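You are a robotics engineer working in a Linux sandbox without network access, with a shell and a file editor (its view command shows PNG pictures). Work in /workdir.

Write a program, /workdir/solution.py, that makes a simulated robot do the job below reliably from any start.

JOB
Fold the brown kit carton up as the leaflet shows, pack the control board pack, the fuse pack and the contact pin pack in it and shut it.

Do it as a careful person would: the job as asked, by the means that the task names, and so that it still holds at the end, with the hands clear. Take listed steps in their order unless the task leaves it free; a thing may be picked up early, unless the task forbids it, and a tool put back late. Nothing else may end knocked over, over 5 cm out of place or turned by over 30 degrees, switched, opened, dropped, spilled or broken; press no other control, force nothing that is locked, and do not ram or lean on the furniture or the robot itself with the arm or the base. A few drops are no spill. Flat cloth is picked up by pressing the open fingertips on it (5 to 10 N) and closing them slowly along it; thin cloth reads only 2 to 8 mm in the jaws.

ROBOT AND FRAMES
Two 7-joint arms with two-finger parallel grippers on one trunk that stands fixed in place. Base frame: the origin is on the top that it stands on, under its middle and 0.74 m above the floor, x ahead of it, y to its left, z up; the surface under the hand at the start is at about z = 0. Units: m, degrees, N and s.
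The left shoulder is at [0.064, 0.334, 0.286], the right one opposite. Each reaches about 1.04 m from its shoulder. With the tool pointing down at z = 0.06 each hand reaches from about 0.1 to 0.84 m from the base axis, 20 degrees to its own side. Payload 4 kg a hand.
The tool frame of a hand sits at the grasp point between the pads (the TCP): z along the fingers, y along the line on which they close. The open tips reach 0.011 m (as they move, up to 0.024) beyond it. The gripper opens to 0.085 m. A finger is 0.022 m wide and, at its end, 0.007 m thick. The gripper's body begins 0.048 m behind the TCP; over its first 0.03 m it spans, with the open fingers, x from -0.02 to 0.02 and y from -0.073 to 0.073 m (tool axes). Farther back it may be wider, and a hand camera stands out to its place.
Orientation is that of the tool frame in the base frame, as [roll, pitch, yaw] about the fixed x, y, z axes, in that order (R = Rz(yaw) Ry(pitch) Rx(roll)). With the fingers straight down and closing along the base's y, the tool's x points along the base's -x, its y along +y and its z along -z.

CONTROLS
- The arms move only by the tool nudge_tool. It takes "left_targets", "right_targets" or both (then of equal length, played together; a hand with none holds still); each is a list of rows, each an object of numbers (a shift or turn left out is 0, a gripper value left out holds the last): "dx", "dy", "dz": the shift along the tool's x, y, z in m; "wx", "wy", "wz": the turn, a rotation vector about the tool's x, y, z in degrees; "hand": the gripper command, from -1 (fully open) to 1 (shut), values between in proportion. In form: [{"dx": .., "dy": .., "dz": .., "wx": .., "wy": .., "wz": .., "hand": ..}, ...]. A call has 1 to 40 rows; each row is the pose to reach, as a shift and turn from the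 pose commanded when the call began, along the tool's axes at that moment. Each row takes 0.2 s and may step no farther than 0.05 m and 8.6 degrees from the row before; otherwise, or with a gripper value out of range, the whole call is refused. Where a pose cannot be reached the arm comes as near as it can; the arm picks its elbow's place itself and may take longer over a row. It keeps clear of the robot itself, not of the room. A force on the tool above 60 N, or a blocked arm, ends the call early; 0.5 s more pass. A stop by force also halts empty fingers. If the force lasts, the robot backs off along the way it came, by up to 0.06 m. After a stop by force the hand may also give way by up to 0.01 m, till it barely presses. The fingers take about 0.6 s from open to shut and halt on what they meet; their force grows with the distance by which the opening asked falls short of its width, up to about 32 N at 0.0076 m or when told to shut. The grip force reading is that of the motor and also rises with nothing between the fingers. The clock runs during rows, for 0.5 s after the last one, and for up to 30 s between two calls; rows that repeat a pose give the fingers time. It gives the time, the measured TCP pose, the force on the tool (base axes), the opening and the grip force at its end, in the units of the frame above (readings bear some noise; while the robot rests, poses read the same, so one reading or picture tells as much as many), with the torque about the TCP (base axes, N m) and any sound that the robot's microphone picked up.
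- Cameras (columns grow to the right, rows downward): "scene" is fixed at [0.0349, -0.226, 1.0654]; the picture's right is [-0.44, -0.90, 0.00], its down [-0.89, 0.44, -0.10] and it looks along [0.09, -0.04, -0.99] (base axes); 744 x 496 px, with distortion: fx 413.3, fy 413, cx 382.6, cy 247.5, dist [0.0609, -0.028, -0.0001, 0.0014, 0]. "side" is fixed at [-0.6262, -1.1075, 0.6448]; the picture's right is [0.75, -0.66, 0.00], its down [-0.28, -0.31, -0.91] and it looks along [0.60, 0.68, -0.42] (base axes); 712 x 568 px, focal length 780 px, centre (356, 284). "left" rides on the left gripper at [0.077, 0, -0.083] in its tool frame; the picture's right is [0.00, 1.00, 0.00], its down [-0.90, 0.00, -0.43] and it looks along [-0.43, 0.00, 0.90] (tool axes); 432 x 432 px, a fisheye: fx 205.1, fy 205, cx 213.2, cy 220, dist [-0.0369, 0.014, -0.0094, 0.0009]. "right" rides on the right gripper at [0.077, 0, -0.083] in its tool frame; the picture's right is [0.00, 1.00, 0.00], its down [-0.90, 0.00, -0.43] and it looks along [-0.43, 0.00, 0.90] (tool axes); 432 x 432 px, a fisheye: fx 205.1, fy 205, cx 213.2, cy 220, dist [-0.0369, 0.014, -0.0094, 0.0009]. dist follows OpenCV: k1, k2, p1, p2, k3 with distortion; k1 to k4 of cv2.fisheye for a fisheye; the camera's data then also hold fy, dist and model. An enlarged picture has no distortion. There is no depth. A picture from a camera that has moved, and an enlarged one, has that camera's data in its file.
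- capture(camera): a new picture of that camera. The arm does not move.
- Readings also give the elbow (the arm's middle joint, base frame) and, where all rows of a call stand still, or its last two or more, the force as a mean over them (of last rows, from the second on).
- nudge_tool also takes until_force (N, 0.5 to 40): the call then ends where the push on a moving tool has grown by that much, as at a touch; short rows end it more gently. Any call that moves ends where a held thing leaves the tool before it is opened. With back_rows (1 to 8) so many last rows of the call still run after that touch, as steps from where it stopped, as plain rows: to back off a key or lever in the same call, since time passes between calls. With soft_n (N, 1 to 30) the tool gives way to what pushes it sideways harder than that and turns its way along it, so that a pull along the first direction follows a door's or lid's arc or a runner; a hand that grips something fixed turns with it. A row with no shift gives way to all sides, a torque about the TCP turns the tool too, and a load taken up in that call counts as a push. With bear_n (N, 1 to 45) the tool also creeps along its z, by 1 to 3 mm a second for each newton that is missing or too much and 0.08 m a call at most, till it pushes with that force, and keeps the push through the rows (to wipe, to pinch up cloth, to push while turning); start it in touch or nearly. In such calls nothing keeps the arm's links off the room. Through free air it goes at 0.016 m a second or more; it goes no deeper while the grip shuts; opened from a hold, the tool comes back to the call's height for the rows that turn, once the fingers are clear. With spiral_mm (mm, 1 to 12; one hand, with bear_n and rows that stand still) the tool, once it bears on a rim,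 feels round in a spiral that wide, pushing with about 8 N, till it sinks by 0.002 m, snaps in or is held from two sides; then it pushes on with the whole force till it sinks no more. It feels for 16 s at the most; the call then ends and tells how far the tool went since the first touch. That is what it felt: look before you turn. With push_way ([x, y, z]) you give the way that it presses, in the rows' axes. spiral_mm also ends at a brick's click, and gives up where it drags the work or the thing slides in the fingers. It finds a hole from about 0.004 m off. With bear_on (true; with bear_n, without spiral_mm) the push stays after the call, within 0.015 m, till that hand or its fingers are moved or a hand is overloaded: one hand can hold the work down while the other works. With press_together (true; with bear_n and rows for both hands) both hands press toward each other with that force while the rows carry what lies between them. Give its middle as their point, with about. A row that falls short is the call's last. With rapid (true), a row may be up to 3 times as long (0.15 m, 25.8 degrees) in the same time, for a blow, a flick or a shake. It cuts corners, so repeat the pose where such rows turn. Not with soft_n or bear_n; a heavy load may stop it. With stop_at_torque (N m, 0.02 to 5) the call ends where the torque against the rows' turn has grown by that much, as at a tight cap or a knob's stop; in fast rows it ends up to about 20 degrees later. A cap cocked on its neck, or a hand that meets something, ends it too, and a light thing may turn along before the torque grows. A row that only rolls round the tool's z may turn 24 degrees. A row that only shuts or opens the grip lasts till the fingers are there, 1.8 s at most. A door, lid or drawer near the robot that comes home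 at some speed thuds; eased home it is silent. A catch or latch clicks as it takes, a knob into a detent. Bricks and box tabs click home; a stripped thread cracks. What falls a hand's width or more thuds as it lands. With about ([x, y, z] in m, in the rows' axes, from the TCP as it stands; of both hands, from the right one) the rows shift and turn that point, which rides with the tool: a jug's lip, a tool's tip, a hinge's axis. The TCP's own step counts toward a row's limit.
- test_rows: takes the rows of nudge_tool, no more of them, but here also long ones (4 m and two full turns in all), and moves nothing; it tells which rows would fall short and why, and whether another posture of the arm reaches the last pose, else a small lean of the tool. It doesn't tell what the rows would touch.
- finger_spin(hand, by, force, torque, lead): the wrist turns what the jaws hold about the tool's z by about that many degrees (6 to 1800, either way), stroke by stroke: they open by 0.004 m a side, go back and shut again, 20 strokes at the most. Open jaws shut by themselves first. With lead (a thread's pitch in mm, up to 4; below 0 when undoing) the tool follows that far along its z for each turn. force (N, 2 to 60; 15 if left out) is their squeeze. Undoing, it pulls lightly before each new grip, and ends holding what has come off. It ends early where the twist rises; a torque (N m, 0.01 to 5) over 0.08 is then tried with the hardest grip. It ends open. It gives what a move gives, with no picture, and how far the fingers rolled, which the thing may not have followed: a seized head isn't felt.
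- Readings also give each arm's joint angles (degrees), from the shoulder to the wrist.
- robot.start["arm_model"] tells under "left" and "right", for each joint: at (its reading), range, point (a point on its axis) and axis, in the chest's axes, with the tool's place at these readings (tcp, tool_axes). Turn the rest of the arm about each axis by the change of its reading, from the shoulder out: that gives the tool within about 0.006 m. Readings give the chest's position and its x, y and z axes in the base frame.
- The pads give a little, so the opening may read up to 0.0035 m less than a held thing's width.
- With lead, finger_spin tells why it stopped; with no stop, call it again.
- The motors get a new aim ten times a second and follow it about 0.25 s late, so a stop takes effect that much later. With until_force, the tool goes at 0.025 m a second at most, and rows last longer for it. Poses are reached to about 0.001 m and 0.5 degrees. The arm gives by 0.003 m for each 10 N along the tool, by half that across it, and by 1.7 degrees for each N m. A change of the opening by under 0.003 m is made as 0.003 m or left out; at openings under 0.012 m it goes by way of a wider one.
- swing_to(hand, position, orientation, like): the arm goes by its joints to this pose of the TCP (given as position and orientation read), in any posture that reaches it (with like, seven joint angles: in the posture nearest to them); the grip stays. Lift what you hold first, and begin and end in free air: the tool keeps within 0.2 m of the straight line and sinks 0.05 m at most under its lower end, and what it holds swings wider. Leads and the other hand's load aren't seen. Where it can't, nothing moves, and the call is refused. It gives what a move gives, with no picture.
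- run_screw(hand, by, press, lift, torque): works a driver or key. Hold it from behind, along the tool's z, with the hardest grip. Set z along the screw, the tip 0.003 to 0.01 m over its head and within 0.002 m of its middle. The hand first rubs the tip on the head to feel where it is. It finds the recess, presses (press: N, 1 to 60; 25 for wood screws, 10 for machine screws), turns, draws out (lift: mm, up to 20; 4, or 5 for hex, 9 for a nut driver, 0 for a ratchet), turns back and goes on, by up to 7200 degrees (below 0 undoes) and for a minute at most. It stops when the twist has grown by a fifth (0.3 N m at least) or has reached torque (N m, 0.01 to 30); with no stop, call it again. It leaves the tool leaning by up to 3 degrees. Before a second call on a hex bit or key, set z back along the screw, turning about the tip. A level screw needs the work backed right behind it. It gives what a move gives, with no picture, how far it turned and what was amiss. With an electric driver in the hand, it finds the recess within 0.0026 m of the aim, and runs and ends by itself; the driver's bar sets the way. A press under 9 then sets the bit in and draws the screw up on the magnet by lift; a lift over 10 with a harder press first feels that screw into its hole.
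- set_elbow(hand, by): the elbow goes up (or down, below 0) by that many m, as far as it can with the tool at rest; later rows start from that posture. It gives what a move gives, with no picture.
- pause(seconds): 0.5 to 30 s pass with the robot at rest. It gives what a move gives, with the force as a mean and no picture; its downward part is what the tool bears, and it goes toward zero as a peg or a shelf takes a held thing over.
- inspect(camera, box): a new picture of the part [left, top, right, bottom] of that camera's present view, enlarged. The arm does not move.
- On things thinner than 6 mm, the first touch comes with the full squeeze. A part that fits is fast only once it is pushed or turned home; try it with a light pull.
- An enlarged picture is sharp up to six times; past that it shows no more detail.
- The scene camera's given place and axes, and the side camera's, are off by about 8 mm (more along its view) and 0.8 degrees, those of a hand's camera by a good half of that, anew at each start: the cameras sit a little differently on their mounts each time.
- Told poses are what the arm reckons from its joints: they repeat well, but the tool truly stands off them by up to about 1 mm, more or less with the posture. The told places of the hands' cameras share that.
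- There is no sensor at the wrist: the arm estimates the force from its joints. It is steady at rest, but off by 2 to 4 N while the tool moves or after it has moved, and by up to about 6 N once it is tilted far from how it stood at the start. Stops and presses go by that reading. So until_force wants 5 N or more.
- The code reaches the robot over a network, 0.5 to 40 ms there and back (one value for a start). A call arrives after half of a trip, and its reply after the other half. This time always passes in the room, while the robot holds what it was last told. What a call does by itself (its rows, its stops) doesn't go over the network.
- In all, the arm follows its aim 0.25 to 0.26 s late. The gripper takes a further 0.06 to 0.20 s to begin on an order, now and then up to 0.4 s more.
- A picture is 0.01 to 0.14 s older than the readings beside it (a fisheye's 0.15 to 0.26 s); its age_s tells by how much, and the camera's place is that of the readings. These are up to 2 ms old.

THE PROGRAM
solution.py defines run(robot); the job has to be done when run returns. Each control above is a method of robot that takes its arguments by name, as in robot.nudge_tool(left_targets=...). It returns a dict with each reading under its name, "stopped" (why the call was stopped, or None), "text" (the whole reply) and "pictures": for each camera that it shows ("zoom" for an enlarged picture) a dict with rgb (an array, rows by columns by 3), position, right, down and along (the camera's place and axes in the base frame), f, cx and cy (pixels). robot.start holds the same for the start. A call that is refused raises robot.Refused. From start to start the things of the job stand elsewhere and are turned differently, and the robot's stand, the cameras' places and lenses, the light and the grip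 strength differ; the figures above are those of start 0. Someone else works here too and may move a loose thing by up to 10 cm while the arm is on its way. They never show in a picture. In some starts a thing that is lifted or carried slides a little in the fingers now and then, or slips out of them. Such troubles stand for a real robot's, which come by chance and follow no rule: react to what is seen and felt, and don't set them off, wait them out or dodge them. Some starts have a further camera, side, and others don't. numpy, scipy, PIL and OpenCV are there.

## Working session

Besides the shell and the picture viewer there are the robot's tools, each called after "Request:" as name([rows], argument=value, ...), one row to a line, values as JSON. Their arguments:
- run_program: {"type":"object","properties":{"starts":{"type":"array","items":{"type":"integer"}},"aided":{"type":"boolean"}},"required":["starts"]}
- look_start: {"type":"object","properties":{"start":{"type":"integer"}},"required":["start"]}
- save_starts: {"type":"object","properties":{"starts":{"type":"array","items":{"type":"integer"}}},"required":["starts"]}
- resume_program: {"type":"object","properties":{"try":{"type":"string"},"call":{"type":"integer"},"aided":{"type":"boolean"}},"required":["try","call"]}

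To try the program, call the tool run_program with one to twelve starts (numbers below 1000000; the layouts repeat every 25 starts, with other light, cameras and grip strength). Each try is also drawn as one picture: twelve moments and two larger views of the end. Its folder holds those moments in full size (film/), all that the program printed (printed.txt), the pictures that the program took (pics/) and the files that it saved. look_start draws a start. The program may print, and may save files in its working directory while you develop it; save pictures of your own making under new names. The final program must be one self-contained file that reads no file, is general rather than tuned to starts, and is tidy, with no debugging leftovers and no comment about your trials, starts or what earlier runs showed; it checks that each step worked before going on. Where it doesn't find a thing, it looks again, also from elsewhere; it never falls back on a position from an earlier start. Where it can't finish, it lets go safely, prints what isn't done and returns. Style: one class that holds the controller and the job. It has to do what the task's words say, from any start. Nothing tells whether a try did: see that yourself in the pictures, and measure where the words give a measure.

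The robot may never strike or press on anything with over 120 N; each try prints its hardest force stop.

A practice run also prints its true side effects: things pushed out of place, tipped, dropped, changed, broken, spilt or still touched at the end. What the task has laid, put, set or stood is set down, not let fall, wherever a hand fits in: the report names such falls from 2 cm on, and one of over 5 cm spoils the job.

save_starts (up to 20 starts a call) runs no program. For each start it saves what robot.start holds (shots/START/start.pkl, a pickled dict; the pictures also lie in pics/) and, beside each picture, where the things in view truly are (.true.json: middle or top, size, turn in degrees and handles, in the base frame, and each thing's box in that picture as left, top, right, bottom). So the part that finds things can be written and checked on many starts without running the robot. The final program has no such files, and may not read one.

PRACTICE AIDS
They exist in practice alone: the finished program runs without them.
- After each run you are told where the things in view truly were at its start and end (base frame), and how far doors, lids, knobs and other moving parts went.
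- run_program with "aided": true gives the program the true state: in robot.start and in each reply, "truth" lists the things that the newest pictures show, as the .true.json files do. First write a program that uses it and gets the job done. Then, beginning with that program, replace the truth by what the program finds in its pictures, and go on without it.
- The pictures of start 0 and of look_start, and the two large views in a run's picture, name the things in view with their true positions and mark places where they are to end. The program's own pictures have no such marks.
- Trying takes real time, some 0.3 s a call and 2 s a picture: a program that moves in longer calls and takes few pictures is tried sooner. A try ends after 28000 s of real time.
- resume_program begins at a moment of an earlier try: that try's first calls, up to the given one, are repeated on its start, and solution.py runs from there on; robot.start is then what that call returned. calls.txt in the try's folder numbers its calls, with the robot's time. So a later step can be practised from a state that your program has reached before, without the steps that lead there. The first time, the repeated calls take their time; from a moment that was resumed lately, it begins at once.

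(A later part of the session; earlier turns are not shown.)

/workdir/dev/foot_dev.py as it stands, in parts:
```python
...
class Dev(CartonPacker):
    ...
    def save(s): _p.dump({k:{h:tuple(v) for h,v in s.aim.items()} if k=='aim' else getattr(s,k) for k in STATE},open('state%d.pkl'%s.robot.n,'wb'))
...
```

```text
truly, at the start (base frame, m): brown kit carton middle [0.15, -0.149, 0.002], turned 171.0 degrees; control board pack middle [0.15, -0.666, 0.01], turned -56.0 degrees; brown kit carton inside top [0.15, -0.151, 0.003], turned 171.0 degrees; fuse pack middle [0.079, -0.548, 0.009], turned -89.0 degrees; contact pin pack middle [0.102, 0.176, 0.009], turned -7.0 degrees; leaflet middle [0.465, -0.23, 0.133], turned -90.0 degrees; brown kit carton left front ear middle [0.281, -0.067, 0.002], turned to -0.0 degrees (shut 90.0, open 0.0); brown kit carton left side middle [0.264, -0.168, 0.002], turned to 0.0 degrees (shut 90.0, open 0.0); brown kit carton left back ear middle [0.248, -0.267, 0.002], turned to 0.0 degrees (shut 90.0, open 0.0); brown kit carton wall top middle [0.171, -0.023, 0.002], turned to -0.0 degrees (shut 90.0, open 0.0); brown kit carton front wall middle [0.167, -0.05, 0.002], turned to -0.0 degrees (shut 90.0, open 0.0); brown kit carton inner wall middle [0.176, 0.004, 0.002], turned to 0.0 degrees (shut 90.0, open 0.0)
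truly, at the end (base frame, m): brown kit carton middle [0.236, -0.106, 0.002], turned 179.0 degrees; control board pack middle [0.201, -0.092, 0.013], turned 90.0 degrees; brown kit carton inside top [0.236, -0.108, 0.003], turned 179.0 degrees; fuse pack middle [0.269, -0.156, 0.012], turned -1.0 degrees; contact pin pack middle [0.274, -0.088, 0.012], turned 89.0 degrees; brown kit carton wall top middle [0.237, -0.033, 0.05], turned to 86.0 degrees (shut 90.0, open 0.0); brown kit carton lid middle [0.236, -0.113, 0.047], turned to 94.3 degrees (shut 90.0, open 0.0); brown kit carton front wall middle [0.237, -0.03, 0.026], turned to 89.4 degrees (shut 90.0, open 0.0); brown kit carton left front ear middle [0.299, -0.034, 0.026], turned to 89.6 degrees (shut 90.0, open 0.0); brown kit carton inner wall middle [0.237, -0.037, 0.026], turned to 93.1 degrees (shut 90.0, open 0.0); brown kit carton back wall middle [0.235, -0.184, 0.026], turned to 87.5 degrees (shut 90.0, open 0.0); brown kit carton lid flap middle [0.237, -0.041, 0.025], turned to 85.4 degrees (shut 90.0, open 0.0); brown kit carton left back ear middle [0.3, -0.18, 0.026], turned to 89.5 degrees (shut 90.0, open 0.0); brown kit carton left lid wing middle [0.323, -0.112, 0.029], turned to 89.4 degrees (shut 90.0, open 0.0); brown kit carton right back ear middle [0.171, -0.179, 0.026], turned to 89.5 degrees (shut 90.0, open 0.0); brown kit carton left side middle [0.328, -0.107, 0.026], turned to 89.5 degrees (shut 90.0, open 0.0)
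truly, parts that move: brown kit carton left front ear turns from 90 (shut) to 0 (open) degrees: -0 at the start, -60.6 to 143.4 on the way, 89.6 at the end; brown kit carton left side turns from 90 (shut) to 0 (open) degrees: 0 at the start, 0 to 155.3 on the way, 89.5 at the end; brown kit carton left back ear turns from 90 (shut) to 0 (open) degrees: 0 at the start, -60.6 to 146.5 on the way, 89.5 at the end; brown kit carton wall top turns from 90 (shut) to 0 (open) degrees: -0 at the start, -0.5 to 87.3 on the way, 86 at the end; brown kit carton front wall turns from 90 (shut) to 0 (open) degrees: -0 at the start, -3.7 to 90.6 on the way, 89.4 at the end; brown kit carton inner wall turns from 90 (shut) to 0 (open) degrees: 0 at the start, 0 to 123.7 on the way, 93.1 at the end; brown kit carton right front ear turns from 90 (shut) to 0 (open) degrees: -0 at the start, -57.6 to 142.2 on the way, 89.6 at the end; brown kit carton back wall turns from 90 (shut) to 0 (open) degrees: -0 at the start, -3.9 to 90.5 on the way, 87.5 at the end

start 207: the program ran to its end; ended at 1261 s after 724 calls; force stops 0; side effects: none; picture: runs/085_start207/film.png
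truly, at the start (base frame, m): brown kit carton middle [0.193, -0.024, 0.002], turned -37.0 degrees; control board pack middle [0.249, 0.299, 0.01], turned -21.0 degrees; brown kit carton inside top [0.194, -0.022, 0.003], turned -37.0 degrees; fuse pack middle [0.076, 0.202, 0.009], turned -173.0 degrees; contact pin pack middle [0.249, -0.275, 0.009], turned -34.0 degrees; brown kit carton right back ear middle [0.346, -0.014, 0.002], turned to 0.0 degrees (shut 90.0, open 0.0); brown kit carton right side middle [0.285, -0.094, 0.002], turned to 0.0 degrees (shut 90.0, open 0.0); brown kit carton right lid wing middle [0.398, 0.071, 0.002], turned to 0.0 degrees (shut 90.0, open 0.0); brown kit carton lid flap middle [0.367, 0.204, 0.002], turned to 0.0 degrees (shut 90.0, open 0.0); brown kit carton right front ear middle [0.223, -0.175, 0.002], turned to -0.0 degrees (shut 90.0, open 0.0); brown kit carton back wall middle [0.254, 0.056, 0.002], turned to -0.0 degrees (shut 90.0, open 0.0); brown kit carton lid middle [0.312, 0.132, 0.002], turned to -0.0 degrees (shut 90.0, open 0.0); brown kit carton left lid wing middle [0.23, 0.199, 0.002], turned to 0.0 degrees (shut 90.0, open 0.0); brown kit carton front wall middle [0.132, -0.104, 0.002], turned to -0.0 degrees (shut 90.0, open 0.0); brown kit carton wall top middle [0.115, -0.126, 0.002], turned to -0.0 degrees (shut 90.0, open 0.0); brown kit carton inner wall middle [0.099, -0.147, 0.002], turned to -0.0 degrees (shut 90.0, open 0.0)
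truly, at the end (base frame, m): brown kit carton middle [0.243, 0.155, 0.002], turned -1.0 degrees; control board pack middle [0.207, 0.142, 0.013], turned 89.0 degrees; brown kit carton inside top [0.243, 0.156, 0.003], turned -1.0 degrees; fuse pack middle [0.277, 0.199, 0.012], turned -1.0 degrees; contact pin pack middle [0.279, 0.134, 0.012], turned 89.0 degrees; brown kit carton wall top middle [0.242, 0.081, 0.05], turned to 87.2 degrees (shut 90.0, open 0.0); brown kit carton lid middle [0.243, 0.162, 0.048], turned to 93.6 degrees (shut 90.0, open 0.0); brown kit carton front wall middle [0.242, 0.078, 0.026], turned to 89.4 degrees (shut 90.0, open 0.0); brown kit carton right front ear middle [0.304, 0.08, 0.026], turned to 89.6 degrees (shut 90.0, open 0.0); brown kit carton inner wall middle [0.242, 0.085, 0.026], turned to 92.0 degrees (shut 90.0, open 0.0); brown kit carton lid flap middle [0.242, 0.089, 0.027], turned to 86.1 degrees (shut 90.0, open 0.0); brown kit carton back wall middle [0.245, 0.232, 0.026], turned to 87.4 degrees (shut 90.0, open 0.0); brown kit carton right back ear middle [0.309, 0.227, 0.026], turned to 89.4 degrees (shut 90.0, open 0.0); brown kit carton right lid wing middle [0.33, 0.157, 0.03], turned to 90.0 degrees (shut 90.0, open 0.0); brown kit carton left back ear middle [0.18, 0.229, 0.026], turned to 89.4 degrees (shut 90.0, open 0.0); brown kit carton right side middle [0.335, 0.153, 0.026], turned to 89.4 degrees (shut 90.0, open 0.0)
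truly, parts that move: brown kit carton right back ear turns from 90 (shut) to 0 (open) degrees: 0 at the start, -52.9 to 145.2 on the way, 89.4 at the end; brown kit carton right side turns from 90 (shut) to 0 (open) degrees: 0 at the start, 0 to 153.1 on the way, 89.4 at the end; brown kit carton right lid wing turns from 90 (shut) to 0 (open) degrees: 0 at the start, -1.4 to 162.1 on the way, 90 at the end; brown kit carton lid flap turns from 90 (shut) to 0 (open) degrees: 0 at the start, 0 to 104.6 on the way, 86.1 at the end; brown kit carton right front ear turns from 90 (shut) to 0 (open) degrees: -0 at the start, -52.9 to 144.9 on the way, 89.6 at the end; brown kit carton back wall turns from 90 (shut) to 0 (open) degrees: -0 at the start, -4.6 to 90.5 on the way, 87.4 at the end; brown kit carton lid turns from 90 (shut) to 0 (open) degrees: -0 at the start, -0.5 to 93.6 on the way, 93.6 at the end; brown kit carton left lid wing turns from 90 (shut) to 0 (open) degrees: 0 at the start, 0 to 162.1 on the way, 95.1 at the end

start 208: the program ran to its end; ended at 1365 s after 811 calls; force stops 0; side effects: none; picture: runs/085_start208/film.png
truly, at the start (base frame, m): brown kit carton middle [0.102, -0.155, 0.002], turned -174.0 degrees; control board pack middle [0.27, -0.574, 0.01], turned 112.0 degrees; brown kit carton inside top [0.102, -0.157, 0.003], turned -174.0 degrees; fuse pack middle [0.046, -0.641, 0.009], turned -130.0 degrees; contact pin pack middle [0.229, 0.116, 0.009], turned 93.0 degrees; leaflet middle [0.386, -0.165, 0.133], turned -77.0 degrees; tape dispenser middle [0.53, -0.73, 0.036], turned -80.0 degrees; brown kit carton left front ear middle [0.206, -0.041, 0.002], turned to -0.0 degrees (shut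 90.0, open 0.0); brown kit carton left side middle [0.217, -0.143, 0.002], turned to 0.0 degrees (shut 90.0, open 0.0); brown kit carton left back ear middle [0.227, -0.243, 0.002], turned to 0.0 degrees (shut 90.0, open 0.0); brown kit carton front wall middle [0.091, -0.055, 0.002], turned to -0.0 degrees (shut 90.0, open 0.0); brown kit carton wall top middle [0.089, -0.028, 0.002], turned to -0.0 degrees (shut 90.0, open 0.0); brown kit carton inner wall middle [0.086, -0.001, 0.002], turned to 0.0 degrees (shut 90.0, open 0.0); clipboard middle [0.46, 0.23, 0.009], turned -87.0 degrees; brown kit carton left lid wing middle [0.228, -0.343, 0.002], turned to 0.0 degrees (shut 90.0, open 0.0); brown kit carton back wall middle [0.113, -0.256, 0.002], turned to -0.0 degrees (shut 90.0, open 0.0)
truly, at the end (base frame, m): brown kit carton middle [0.166, -0.125, 0.002], turned -169.0 degrees; brown kit carton inside top [0.166, -0.127, 0.003], turned -169.0 degrees; fuse pack middle [0.209, -0.169, 0.012], turned 11.0 degrees; contact pin pack middle [0.2, -0.099, 0.012], turned 101.0 degrees; leaflet middle [0.38, -0.163, 0.133], turned -76.0 degrees; clipboard middle [0.46, 0.23, 0.009], turned -87.0 degrees; brown kit carton lid middle [0.167, -0.132, 0.046], turned to 95.1 degrees (shut 90.0, open 0.0); brown kit carton back wall middle [0.181, -0.201, 0.026], turned to 87.5 degrees (shut 90.0, open 0.0); brown kit carton left lid wing middle [0.253, -0.113, 0.028], turned to 89.7 degrees (shut 90.0, open 0.0); brown kit carton left side middle [0.256, -0.107, 0.026], turned to 89.7 degrees (shut 90.0, open 0.0); brown kit carton left front ear middle [0.213, -0.041, 0.026], turned to 89.6 degrees (shut 90.0, open 0.0); brown kit carton wall top middle [0.152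, -0.053, 0.05], turned to 86.8 degrees (shut 90.0, open 0.0); brown kit carton right back ear middle [0.117, -0.21, 0.026], turned to 89.4 degrees (shut 90.0, open 0.0); brown kit carton right lid wing middle [0.083, -0.146, 0.028], turned to 95.4 degrees (shut 90.0, open 0.0); brown kit carton inner wall middle [0.153, -0.057, 0.026], turned to 92.3 degrees (shut 90.0, open 0.0); brown kit carton lid flap middle [0.154, -0.061, 0.023], turned to 84.6 degrees (shut 90.0, open 0.0)
truly, parts that move: brown kit carton left front ear turns from 90 (shut) to 0 (open) degrees: -0 at the start, -57.7 to 145.3 on the way, 89.6 at the end; brown kit carton left side turns from 90 (shut) to 0 (open) degrees: 0 at the start, 0 to 154.4 on the way, 89.7 at the end; brown kit carton left back ear turns from 90 (shut) to 0 (open) degrees: 0 at the start, -57.6 to 146.2 on the way, 89.4 at the end; brown kit carton front wall turns from 90 (shut) to 0 (open) degrees: -0 at the start, -0.9 to 90.6 on the way, 89.4 at the end; brown kit carton wall top turns from 90 (shut) to 0 (open) degrees: -0 at the start, -0.1 to 89.1 on the way, 86.8 at the end; brown kit carton inner wall turns from 90 (shut) to 0 (open) degrees: 0 at the start, 0 to 127.1 on the way, 92.3 at the end; brown kit carton left lid wing turns from 90 (shut) to 0 (open) degrees: 0 at the start, 0 to 162.3 on the way, 89.7 at the end; brown kit carton back wall turns from 90 (shut) to 0 (open) degrees: -0 at the start, -4.1 to 90.5 on the way, 87.5 at the end

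start 209: the program ran to its end; ended at 1085 s after 628 calls; force stops 0; side effects: none; picture: runs/085_start209/film.png
truly, at the start (base frame, m): brown kit carton middle [0.247, -0.14, 0.002], turned 1.0 degrees; control board pack middle [0.272, 0.276, 0.01], turned 76.0 degrees; brown kit carton inside top [0.247, -0.138, 0.003], turned 1.0 degrees; fuse pack middle [0.078, 0.138, 0.009], turned -92.0 degrees; contact pin pack middle [0.254, -0.38, 0.009], turned -10.0 degrees; brown kit carton right front ear middle [0.365, -0.24, 0.002], turned to -0.0 degrees (shut 90.0, open 0.0); brown kit carton right lid wing middle [0.348, 0.062, 0.002], turned to 0.0 degrees (shut 90.0, open 0.0); brown kit carton right back ear middle [0.36, -0.037, 0.002], turned to 0.0 degrees (shut 90.0, open 0.0); brown kit carton lid middle [0.242, 0.056, 0.002], turned to 0.0 degrees (shut 90.0, open 0.0); brown kit carton lid flap middle [0.24, 0.147, 0.002], turned to 0.0 degrees (shut 90.0, open 0.0); brown kit carton inner wall middle [0.251, -0.295, 0.002], turned to 0.0 degrees (shut 90.0, open 0.0); brown kit carton back wall middle [0.245, -0.039, 0.002], turned to -0.0 degrees (shut 90.0, open 0.0); brown kit carton wall top middle [0.25, -0.268, 0.002], turned to -0.0 degrees (shut 90.0, open 0.0); brown kit carton front wall middle [0.25, -0.241, 0.002], turned to -0.0 degrees (shut 90.0, open 0.0); brown kit carton right side middle [0.363, -0.137, 0.002], turned to 0.0 degrees (shut 90.0, open 0.0); brown kit carton left lid wing middle [0.137, 0.057, 0.002], turned to 0.0 degrees (shut 90.0, open 0.0)
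truly, at the end (base frame, m): brown kit carton middle [0.243, 0.153, 0.002], turned -1.0 degrees; control board pack middle [0.207, 0.142, 0.013], turned 88.0 degrees; brown kit carton inside top [0.243, 0.155, 0.003], turned -1.0 degrees; fuse pack middle [0.277, 0.199, 0.012], turned 179.0 degrees; contact pin pack middle [0.28, 0.134, 0.012], turned 88.0 degrees; brown kit carton wall top middle [0.241, 0.08, 0.05], turned to 87.6 degrees (shut 90.0, open 0.0); brown kit carton lid middle [0.243, 0.16, 0.049], turned to 93.3 degrees (shut 90.0, open 0.0); brown kit carton front wall middle [0.241, 0.076, 0.026], turned to 89.4 degrees (shut 90.0, open 0.0); brown kit carton back wall middle [0.245, 0.231, 0.026], turned to 87.4 degrees (shut 90.0, open 0.0); brown kit carton right front ear middle [0.304, 0.078, 0.026], turned to 89.6 degrees (shut 90.0, open 0.0); brown kit carton inner wall middle [0.241, 0.083, 0.026], turned to 91.6 degrees (shut 90.0, open 0.0); brown kit carton lid flap middle [0.242, 0.088, 0.028], turned to 86.3 degrees (shut 90.0, open 0.0); brown kit carton right back ear middle [0.31, 0.225, 0.026], turned to 89.4 degrees (shut 90.0, open 0.0); brown kit carton right lid wing middle [0.33, 0.155, 0.03], turned to 89.6 degrees (shut 90.0, open 0.0); brown kit carton left back ear middle [0.18, 0.228, 0.026], turned to 89.4 degrees (shut 90.0, open 0.0); brown kit carton right side middle [0.335, 0.151, 0.026], turned to 89.3 degrees (shut 90.0, open 0.0)
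truly, parts that move: brown kit carton right front ear turns from 90 (shut) to 0 (open) degrees: -0 at the start, -56.4 to 145.2 on the way, 89.6 at the end; brown kit carton right lid wing turns from 90 (shut) to 0 (open) degrees: 0 at the start, 0 to 161.5 on the way, 89.6 at the end; brown kit carton right back ear turns from 90 (shut) to 0 (open) degrees: 0 at the start, -56.3 to 144.2 on the way, 89.4 at the end; brown kit carton lid turns from 90 (shut) to 0 (open) degrees: 0 at the start, -0.5 to 93.3 on the way, 93.3 at the end; brown kit carton lid flap turns from 90 (shut) to 0 (open) degrees: 0 at the start, 0 to 104 on the way, 86.3 at the end; brown kit carton inner wall turns from 90 (shut) to 0 (open) degrees: 0 at the start, 0 to 125.8 on the way, 91.6 at the end; brown kit carton back wall turns from 90 (shut) to 0 (open) degrees: -0 at the start, -4.4 to 90.5 on the way, 87.4 at the end; brown kit carton wall top turns from 90 (shut) to 0 (open) degrees: -0 at the start, -0 to 89.3 on the way, 87.6 at the end

start 210: the program ran to its end; ended at 1441 s after 862 calls; force stops 1, the hardest at 65 N; side effects: none; picture: runs/085_start210/film.png
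truly, at the start (base frame, m): brown kit carton middle [0.034, -0.142, 0.002], turned -177.0 degrees; control board pack middle [0.175, -0.568, 0.01], turned 13.0 degrees; brown kit carton inside top [0.034, -0.144, 0.003], turned -177.0 degrees; fuse pack middle [-0.006, -0.602, 0.009], turned -30.0 degrees; contact pin pack middle [0.001, 0.183, 0.009], turned -53.0 degrees; leaflet middle [0.33, -0.131, 0.133], turned -93.0 degrees; tape dispenser middle [0.43, -0.73, 0.036], turned -80.0 degrees
truly, at the end (base frame, m): brown kit carton middle [0.244, 0.001, 0.002], turned 168.0 degrees; control board pack middle [0.215, 0.024, 0.013], turned 78.0 degrees; brown kit carton inside top [0.244, 0.0, 0.003], turned 168.0 degrees; fuse pack middle [0.268, -0.049, 0.012], turned -12.0 degrees; contact pin pack middle [0.285, 0.013, 0.012], turned -102.0 degrees; leaflet middle [0.39, -0.419, 0.133], turned -90.0 degrees; brown kit carton lid flap middle [0.211, -0.158, 0.18], turned to 62.5 degrees (shut 90.0, open 0.0); brown kit carton left lid wing middle [0.302, -0.141, 0.111], turned to 95.8 degrees (shut 90.0, open 0.0)
truly, parts that move: brown kit carton left front ear turns from 90 (shut) to 0 (open) degrees: -0 at the start, -59.2 to 141.8 on the way, 89.6 at the end; brown kit carton left side turns from 90 (shut) to 0 (open) degrees: 0 at the start, 0 to 154.9 on the way, 89.2 at the end; brown kit carton left back ear turns from 90 (shut) to 0 (open) degrees: 0 at the start, -59.2 to 145.5 on the way, 85.8 at the end; brown kit carton front wall turns from 90 (shut) to 0 (open) degrees: -0 at the start, -0.2 to 90.6 on the way, 89.4 at the end; brown kit carton wall top turns from 90 (shut) to 0 (open) degrees: -0 at the start, -1.2 to 90 on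 the way, 87.9 at the end; brown kit carton inner wall turns from 90 (shut) to 0 (open) degrees: 0 at the start, 0 to 120.5 on the way, 91.3 at the end; brown kit carton back wall turns from 90 (shut) to 0 (open) degrees: -0 at the start, -3.8 to 91 on the way, 45.9 at the end; brown kit carton left lid wing turns from 90 (shut) to 0 (open) degrees: 0 at the start, 0 to 162.9 on the way, 95.8 at the end
Stopped, since the carton is not to be seen. Not done: shutting the carton, setting the carton clear.
Stopped, since the leaflet does not get back to its place. Not done: putting the leaflet back.

start 211: the program ran to its end; ended at 1409 s after 832 calls; force stops 0; side effects: none; picture: runs/085_start211/film.png
truly, at the start (base frame, m): brown kit carton middle [0.151, -0.158, 0.002], turned 177.0 degrees; control board pack middle [0.261, -0.596, 0.01], turned 170.0 degrees; brown kit carton inside top [0.151, -0.159, 0.003], turned 177.0 degrees; fuse pack middle [0.097, -0.561, 0.009], turned -22.0 degrees; contact pin pack middle [0.071, 0.087, 0.009], turned -2.0 degrees; leaflet middle [0.382, -0.257, 0.133], turned -92.0 degrees; tape dispenser middle [0.53, -0.73, 0.036], turned -80.0 degrees; brown kit carton left front ear middle [0.273, -0.062, 0.002], turned to -0.0 degrees (shut 90.0, open 0.0); brown kit carton left side middle [0.267, -0.164, 0.002], turned to 0.0 degrees (shut 90.0, open 0.0); brown kit carton left back ear middle [0.261, -0.264, 0.002], turned to 0.0 degrees (shut 90.0, open 0.0); brown kit carton front wall middle [0.157, -0.057, 0.002], turned to -0.0 degrees (shut 90.0, open 0.0); brown kit carton left lid wing middle [0.245, -0.363, 0.002], turned to 0.0 degrees (shut 90.0, open 0.0); brown kit carton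 wall top middle [0.159, -0.03, 0.002], turned to -0.0 degrees (shut 90.0, open 0.0); brown kit carton inner wall middle [0.16, -0.003, 0.002], turned to 0.0 degrees (shut 90.0, open 0.0)
truly, at the end (base frame, m): brown kit carton middle [0.186, -0.165, 0.002], turned -180.0 degrees; control board pack middle [0.149, -0.153, 0.013], turned -89.0 degrees; brown kit carton inside top [0.186, -0.167, 0.003], turned -180.0 degrees; fuse pack middle [0.22, -0.21, 0.012], turned -180.0 degrees; contact pin pack middle [0.223, -0.146, 0.012], turned -90.0 degrees; leaflet middle [0.375, -0.254, 0.133], turned -91.0 degrees; brown kit carton lid middle [0.186, -0.172, 0.046], turned to 95.0 degrees (shut 90.0, open 0.0); brown kit carton left back ear middle [0.251, -0.238, 0.026], turned to 89.4 degrees (shut 90.0, open 0.0); brown kit carton back wall middle [0.186, -0.243, 0.026], turned to 87.5 degrees (shut 90.0, open 0.0); brown kit carton left front ear middle [0.248, -0.091, 0.026], turned to 89.6 degrees (shut 90.0, open 0.0); brown kit carton left lid wing middle [0.273, -0.169, 0.028], turned to 90.2 degrees (shut 90.0, open 0.0); brown kit carton left side middle [0.277, -0.164, 0.026], turned to 89.7 degrees (shut 90.0, open 0.0); brown kit carton right back ear middle [0.122, -0.239, 0.026], turned to 89.4 degrees (shut 90.0, open 0.0); brown kit carton wall top middle [0.185, -0.091, 0.05], turned to 88.6 degrees (shut 90.0, open 0.0); clipboard middle [0.463, 0.238, 0.009], turned -89.0 degrees; brown kit carton right lid wing middle [0.101, -0.17, 0.028], turned to 95.4 degrees (shut 90.0, open 0.0)
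truly, parts that move: brown kit carton left front ear turns from 90 (shut) to 0 (open) degrees: -0 at the start, -59.2 to 142.9 on the way, 89.6 at the end; brown kit carton left side turns from 90 (shut) to 0 (open) degrees: 0 at the start, 0 to 154.9 on the way, 89.7 at the end; brown kit carton left back ear turns from 90 (shut) to 0 (open) degrees: 0 at the start, -59.2 to 145.4 on the way, 89.4 at the end; brown kit carton front wall turns from 90 (shut) to 0 (open) degrees: -0 at the start, -1.4 to 90.5 on the way, 89.4 at the end; brown kit carton left lid wing turns from 90 (shut) to 0 (open) degrees: 0 at the start, 0 to 162.1 on the way, 90.2 at the end; brown kit carton wall top turns from 90 (shut) to 0 (open) degrees: -0 at the start, -0 to 89.9 on the way, 88.6 at the end; brown kit carton inner wall turns from 90 (shut) to 0 (open) degrees: 0 at the start, 0 to 118.3 on the way, 90.5 at the end; brown kit carton back wall turns from 90 (shut) to 0 (open) degrees: -0 at the start, -3.6 to 90.5 on the way, 87.5 at the end
```

```bash
cd /workdir; grep -n -i "stop\|force" runs/085_start210/calls.txt | grep -v until_force | cut -c1-260 | tail; tail -60 runs/085_start210/calls.txt | cut -c1-200; ls runs/085_start210/pics | tail -40
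```

```text
802 1354.9 s swing_to
803 1356.5 s swing_to
804 1359.7 s swing_to
805 1361.3 s nudge_tool
806 1362.3 s pause
807 1362.3 s capture
808 1363.8 s nudge_tool
809 1364.8 s pause
810 1364.8 s capture
811 1366.5 s nudge_tool
812 1368.1 s nudge_tool
813 1369.6 s nudge_tool
814 1376.3 s swing_to
815 1377.8 s swing_to
816 1378.8 s pause
817 1378.8 s capture
818 1378.8 s capture
819 1380.2 s nudge_tool
820 1383.3 s nudge_tool
821 1384.2 s nudge_tool
822 1385.7 s nudge_tool
823 1386.7 s pause
824 1386.7 s capture
825 1391.0 s swing_to
826 1394.2 s swing_to
827 1396.2 s swing_to
828 1398.2 s swing_to
829 1399.3 s nudge_tool
830 1400.5 s nudge_tool
831 1401.9 s swing_to
832 1404.3 s swing_to
833 1406.6 s swing_to
834 1407.6 s pause
835 1407.6 s capture
836 1407.6 s capture
837 1408.8 s nudge_tool
838 1410.2 s nudge_tool
839 1411.0 s nudge_tool
840 1412.0 s pause
841 1412.0 s capture
842 1412.0 s capture
843 1413.5 s nudge_tool
844 1420.7 s nudge_tool
845 1422.0 s nudge_tool
846 1423.0 s pause
847 1423.0 s capture
848 1423.0 s capture
849 1424.6 s pause
850 1424.6 s capture
851 1429.2 s swing_to
852 1431.2 s swing_to
853 1433.2 s swing_to
854 1435.3 s swing_to
855 1437.2 s swing_to
856 1438.2 s pause
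857 1438.2 s capture
858 1438.3 s capture
859 1438.3 s capture
860 1440.5 s nudge_tool
861 1441.2 s nudge_tool
839_right.json
839_right.png
842_right.json
842_right.png
852_left.json
852_left.png
853_right.json
853_right.png
859_right.json
859_right.png
866_right.json
866_right.png
869_right.json
869_right.png
876_left.json
876_left.png
877_right.json
877_right.png
883_right.json
883_right.png
894_left.json
894_left.png
895_right.json
895_right.png
900_left.json
900_left.png
901_right.json
901_right.png
906_left.json
906_left.png
907_right.json
907_right.png
909_scene.json
909_scene.png
916_scene.json
916_scene.png
917_left.json
917_left.png
918_right.json
918_right.png
```

View /workdir/runs/085_start210/film.png

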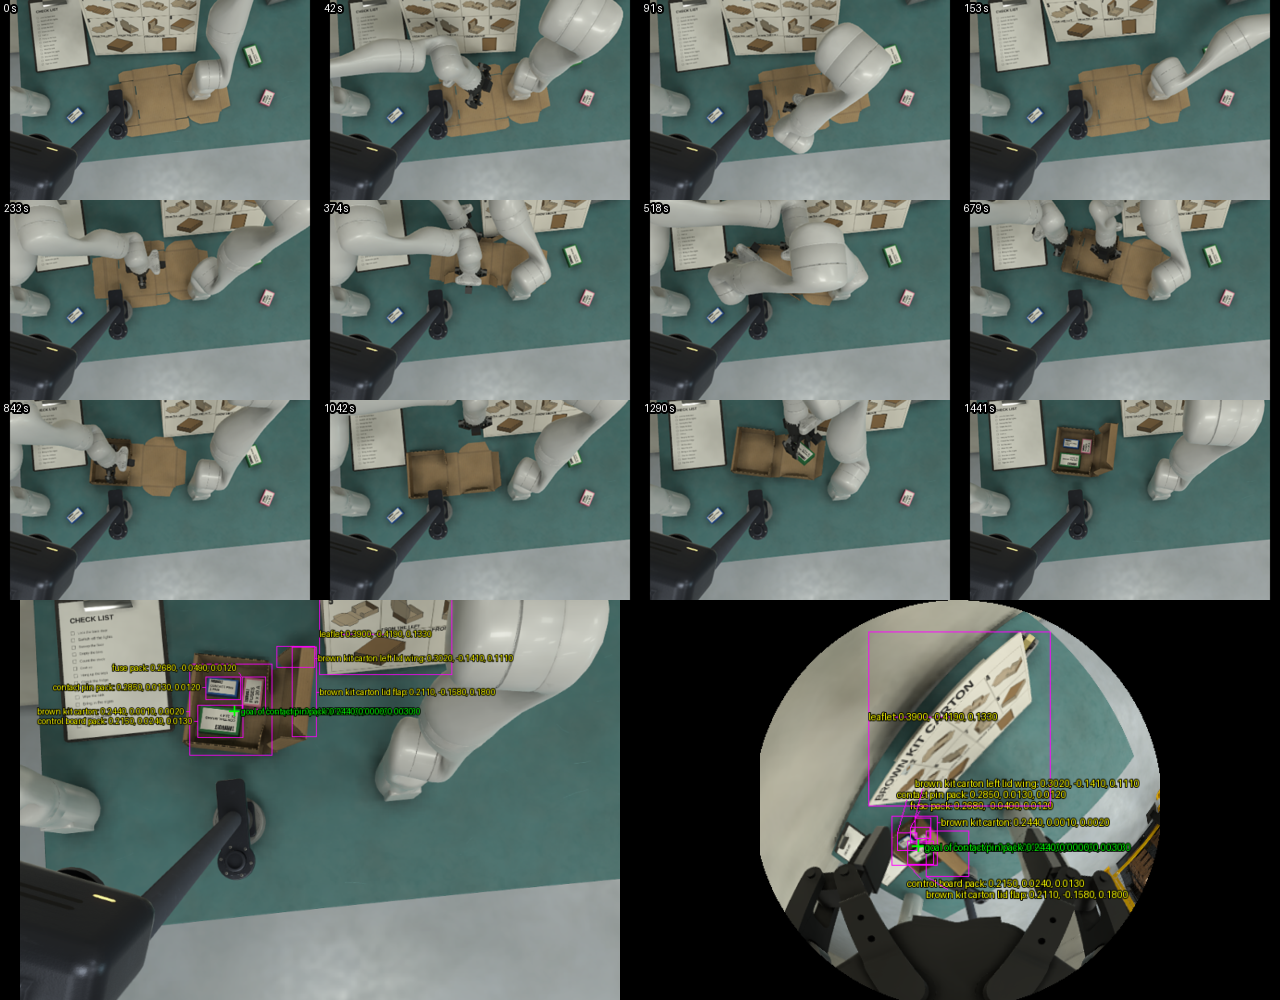

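```bash
cd /workdir/runs/085_start210; python3 - <<'EOF'
from PIL import Image
ims=[Image.open('pics/'+n+'.png').convert('RGB') for n in ('900_left','901_right','906_left','907_right','917_left','918_right')]
sc=[Image.open('pics/'+n+'.png').convert('RGB') for n in ('909_scene','916_scene')]
W=Image.new('RGB',(432*4,432*2+10))
for k,i in enumerate(ims[:4]): W.paste(i,(432*k,0))
for k,i in enumerate(ims[4:]): W.paste(i,(432*k,440))
for k,i in enumerate(sc): W.paste(i.crop((60,0,492,432)),(432*(k+2),440))
W.save('/workdir/dev/s1.png')
EOF
cat pics/900_left.json; cat pics/901_right.json;  cat pics/906_left.json; cat pics/907_right.json; cat printed.txt
```

```text
{"position": [0.3082, 0.0749, 0.1791], "right": [-0.9748, 0.2234, -0.0034], "down": [0.2197, 0.9556, -0.1965], "along": [-0.0407, -0.1923, -0.9805], "f": 205.1, "cx": 213.2, "cy": 220.0, "fy": 205.0, "dist": [-0.0369, 0.014, -0.0094, 0.0009], "model": "fisheye", "age_s": 0.203}{"position": [0.2896, -0.3831, 0.1347], "right": [-0.34, -0.8924, -0.2966], "down": [-0.6726, 0.0104, 0.7399], "along": [-0.6572, 0.4511, -0.6038], "f": 205.1, "cx": 213.2, "cy": 220.0, "fy": 205.0, "dist": [-0.0369, 0.014, -0.0094, 0.0009], "model": "fisheye", "age_s": 0.216}{"position": [0.3083, 0.0762, 0.2395], "right": [-0.975, 0.2223, -0.0039], "down": [0.2187, 0.956, -0.1956], "along": [-0.0397, -0.1915, -0.9807], "f": 205.1, "cx": 213.2, "cy": 220.0, "fy": 205.0, "dist": [-0.0369, 0.014, -0.0094, 0.0009], "model": "fisheye", "age_s": 0.185}{"position": [0.3456, -0.1177, 0.271], "right": [-0.312, -0.9, -0.3044], "down": [-0.71, 0.008, 0.7042], "along": [-0.6313, 0.4359, -0.6415], "f": 205.1, "cx": 213.2, "cy": 220.0, "fy": 205.0, "dist": [-0.0369, 0.014, -0.0094, 0.0009], "model": "fisheye", "age_s": 0.221}Stopped, since the carton is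 not to be seen. Not done: shutting the carton, setting the carton clear.
Stopped, since the leaflet does not get back to its place. Not done: putting the leaflet back.
```

View /workdir/dev/s1.png

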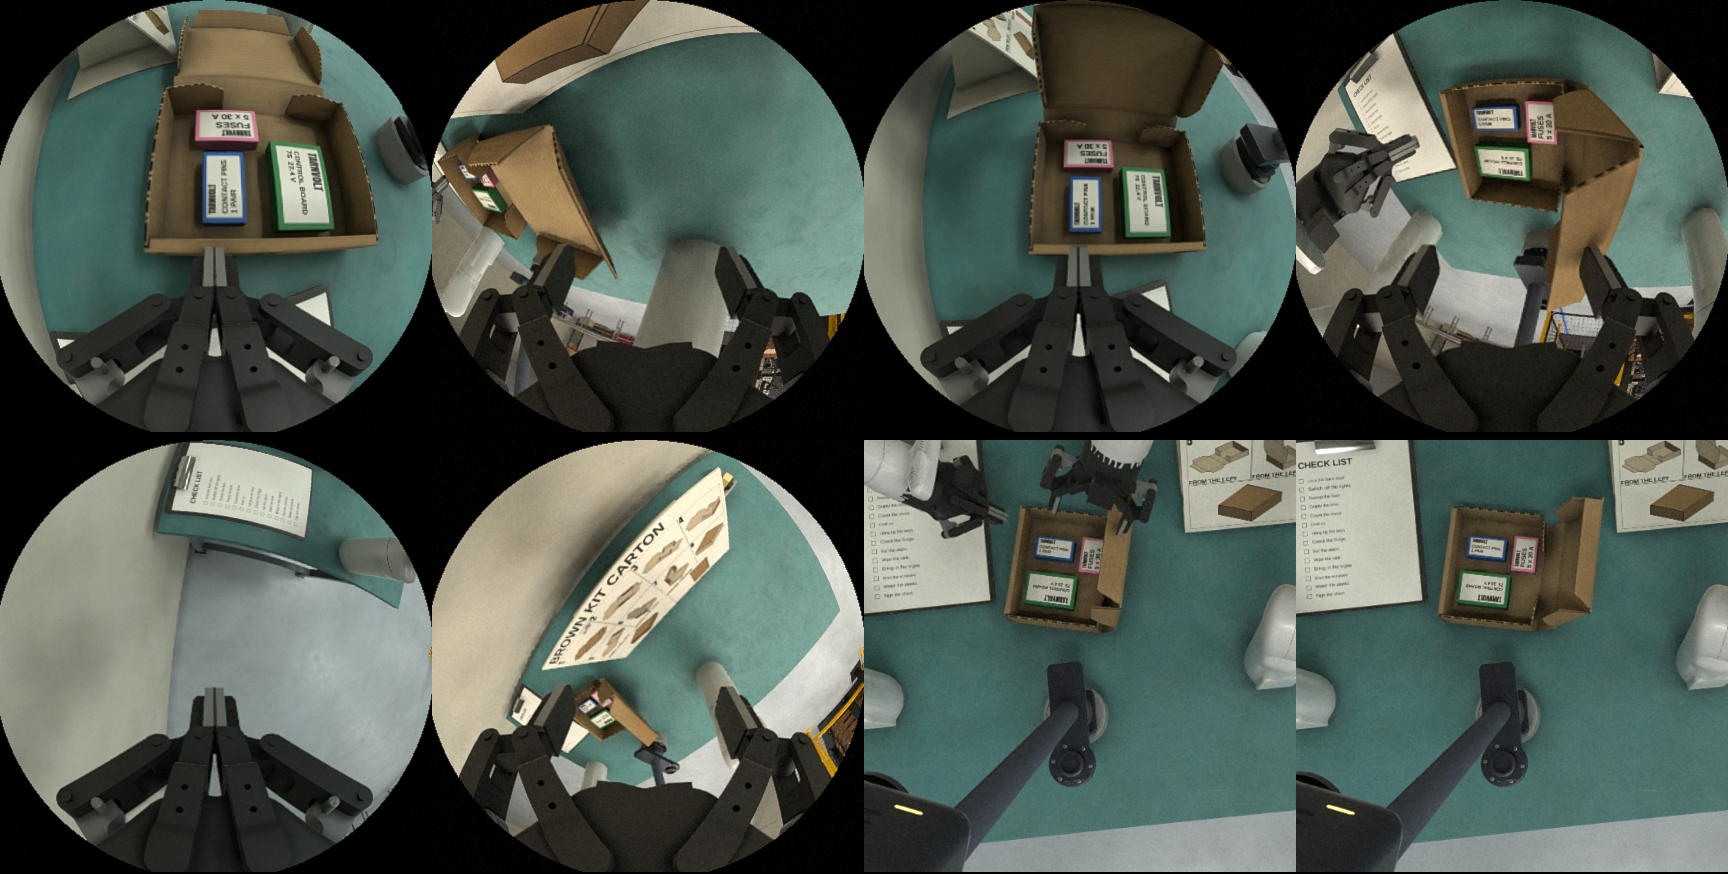

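```bash
cd /workdir/dev; cat rp.py | head -60; cat common.py | head -40; ls ../runs/085_start210/pics/*.png | xargs -n1 basename | tr '\n' ' '
```

```text
# rp.py RUN_START.. : replays the recorded looks
import sys; sys.path.insert(0,'/workdir/dev')
from rec import *
for run in sys.argv[1:]:
    R=Run(run); d=R.d; bad=0
    for r in R.records:
        if r['truth'][0] is None or os.environ.get('F') and os.environ['F'] not in r['folded']: continue
        V=R.setup(r); n=next((n for n in (2,3) if n<=len(V) and d.follow(V[:n],r['folded'])),None)
        if n is None and len(V)>3: n=6 if d.find_carton(V[3:],60) and d.follow(V[3:],r['folded']) else None
        pose,ang=r['truth']; off={k:(round(d.angles[k]),round(v)) for k,v in ang.items() if abs(d.angles[k]-v)>9 and 'ear' not in k and k not in('rim','inner')}
        if n!=len(V) or apart(pose,d.carton)>.004 or off and r['folded']: print(run,r['n'],len(V),'->',n,'%.1f'%(1000*apart(pose,d.carton)),off,r['folded'],flush=True)
import json,pickle,glob,numpy as np,cv2
def start(i): return pickle.load(open(f'/workdir/shots/{i}/start.pkl','rb'))
def truth(i):
    T={}
    for f in glob.glob(f'/workdir/shots/{i}/pics/*.true.json'):
        for t in json.load(open(f))['things']: T[t['name'].replace('brown kit carton ','')]=t
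    return T
def load(path):
    c=json.load(open(path+'.json')); c['rgb']=cv2.imread(path+'.png')[:,:,::-1].copy(); return c
def project(c,P):
    P=np.asarray(P,float); R=np.array([c['right'],c['down'],c['along']]); q=(P-np.array(c['position']))@R.T
    z=np.maximum(q[...,2],1e-6); x=q[...,0]/z; y=q[...,1]/z; d=c.get('dist')
    if c.get('model')=='fisheye':
        r=np.hypot(q[...,0],q[...,1]); t=np.arctan2(r,q[...,2]); t2=t*t
        s=t*(1+t2*(d[0]+t2*(d[1]+t2*(d[2]+t2*d[3]))))/np.maximum(r,1e-9); x=q[...,0]*s; y=q[...,1]*s
    elif d is not None:
        r2=x*x+y*y; k=1+r2*(d[0]+r2*(d[1]+r2*d[4])); x,y=x*k+2*d[2]*x*y+d[3]*(r2+2*x*x),y*k+d[2]*(r2+2*y*y)+2*d[3]*x*y
    return np.stack([c['cx']+c['f']*x,c['cy']+c.get('fy',c['f'])*y],-1)
def ortho(c,x0,x1,y0,y1,res,z=0.0,M=None):
    # picture: up = +x, left = +y
    X,Y=np.meshgrid(np.arange(x1,x0,-res),np.arange(y1,y0,-res),indexing='ij')
    P=np.stack([X,Y,np.full_like(X,z)],-1)
    if M is not None: P=P@M[:3,:3].T+M[:3,3]
    uv=project(c,P).astype(np.float32)
    return cv2.remap(c['rgb'],uv[...,0],uv[...,1],cv2.INTER_CUBIC)
000_left.png 000_right.png 000_scene.png 000_side.png 012_scene.png 014_scene.png 019_left.png 023_left.png 027_left.png 032_left.png 045_right.png 052_right.png 060_right.png 066_right.png 075_scene.png 079_left.png 082_right.png 098_left.png 100_scene.png 118_right.png 120_scene.png 127_left.png 128_right.png 136_left.png 137_right.png 141_left.png 142_right.png 149_left.png 150_right.png 160_left.png 161_right.png 166_left.png 167_right.png 180_left.png 181_right.png 191_left.png 192_right.png 199_left.png 200_right.png 204_left.png 205_right.png 212_left.png 213_right.png 221_left.png 222_right.png 227_left.png 228_right.png 241_left.png 242_right.png 248_left.png 249_right.png 254_left.png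 255_right.png 262_left.png 263_right.png 272_left.png 273_right.png 279_left.png 280_right.png 285_left.png 286_right.png 292_left.png 293_right.png 297_left.png 298_right.png 306_left.png 307_right.png 317_left.png 318_right.png 324_left.png 325_right.png 331_left.png 332_right.png 345_left.png 346_right.png 354_left.png 355_right.png 359_left.png 360_right.png 367_left.png 368_right.png 376_left.png 377_right.png 382_left.png 383_right.png 389_left.png 390_right.png 399_left.png 400_right.png 405_left.png 406_right.png 412_left.png 413_right.png 422_left.png 423_right.png 428_left.png 429_right.png 442_left.png 443_right.png 448_left.png 449_right.png 462_left.png 463_right.png 468_left.png 469_right.png 482_left.png 483_right.png 488_left.png 489_right.png 494_left.png 495_right.png 508_left.png 509_right.png 516_left.png 517_right.png 524_left.png 525_right.png 529_left.png 530_right.png 537_left.png 538_right.png 551_left.png 552_right.png 557_left.png 558_right.png 571_left.png 572_right.png 584_left.png 585_right.png 591_left.png 592_right.png 604_left.png 605_right.png 612_left.png 613_right.png 620_left.png 621_right.png 625_left.png 626_right.png 633_left.png 634_right.png 638_left.png 639_right.png 646_left.png 647_right.png 651_left.png 652_right.png 658_left.png 659_right.png 673_left.png 674_right.png 679_left.png 680_right.png 692_left.png 693_right.png 705_left.png 706_right.png 713_left.png 714_right.png 718_left.png 719_right.png 725_left.png 726_right.png 730_left.png 731_right.png 738_left.png 739_right.png 743_left.png 744_right.png 751_left.png 752_right.png 761_left.png 762_right.png 767_left.png 768_right.png 777_left.png 778_right.png 786_scene.png 787_left.png 788_right.png 795_left.png 796_right.png 802_left.png 803_right.png 808_right.png 811_right.png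 823_left.png 824_right.png 830_right.png 839_right.png 842_right.png 852_left.png 853_right.png 859_right.png 866_right.png 869_right.png 876_left.png 877_right.png 883_right.png 894_left.png 895_right.png 900_left.png 901_right.png 906_left.png 907_right.png 909_scene.png 916_scene.png 917_left.png 918_right.png 
```

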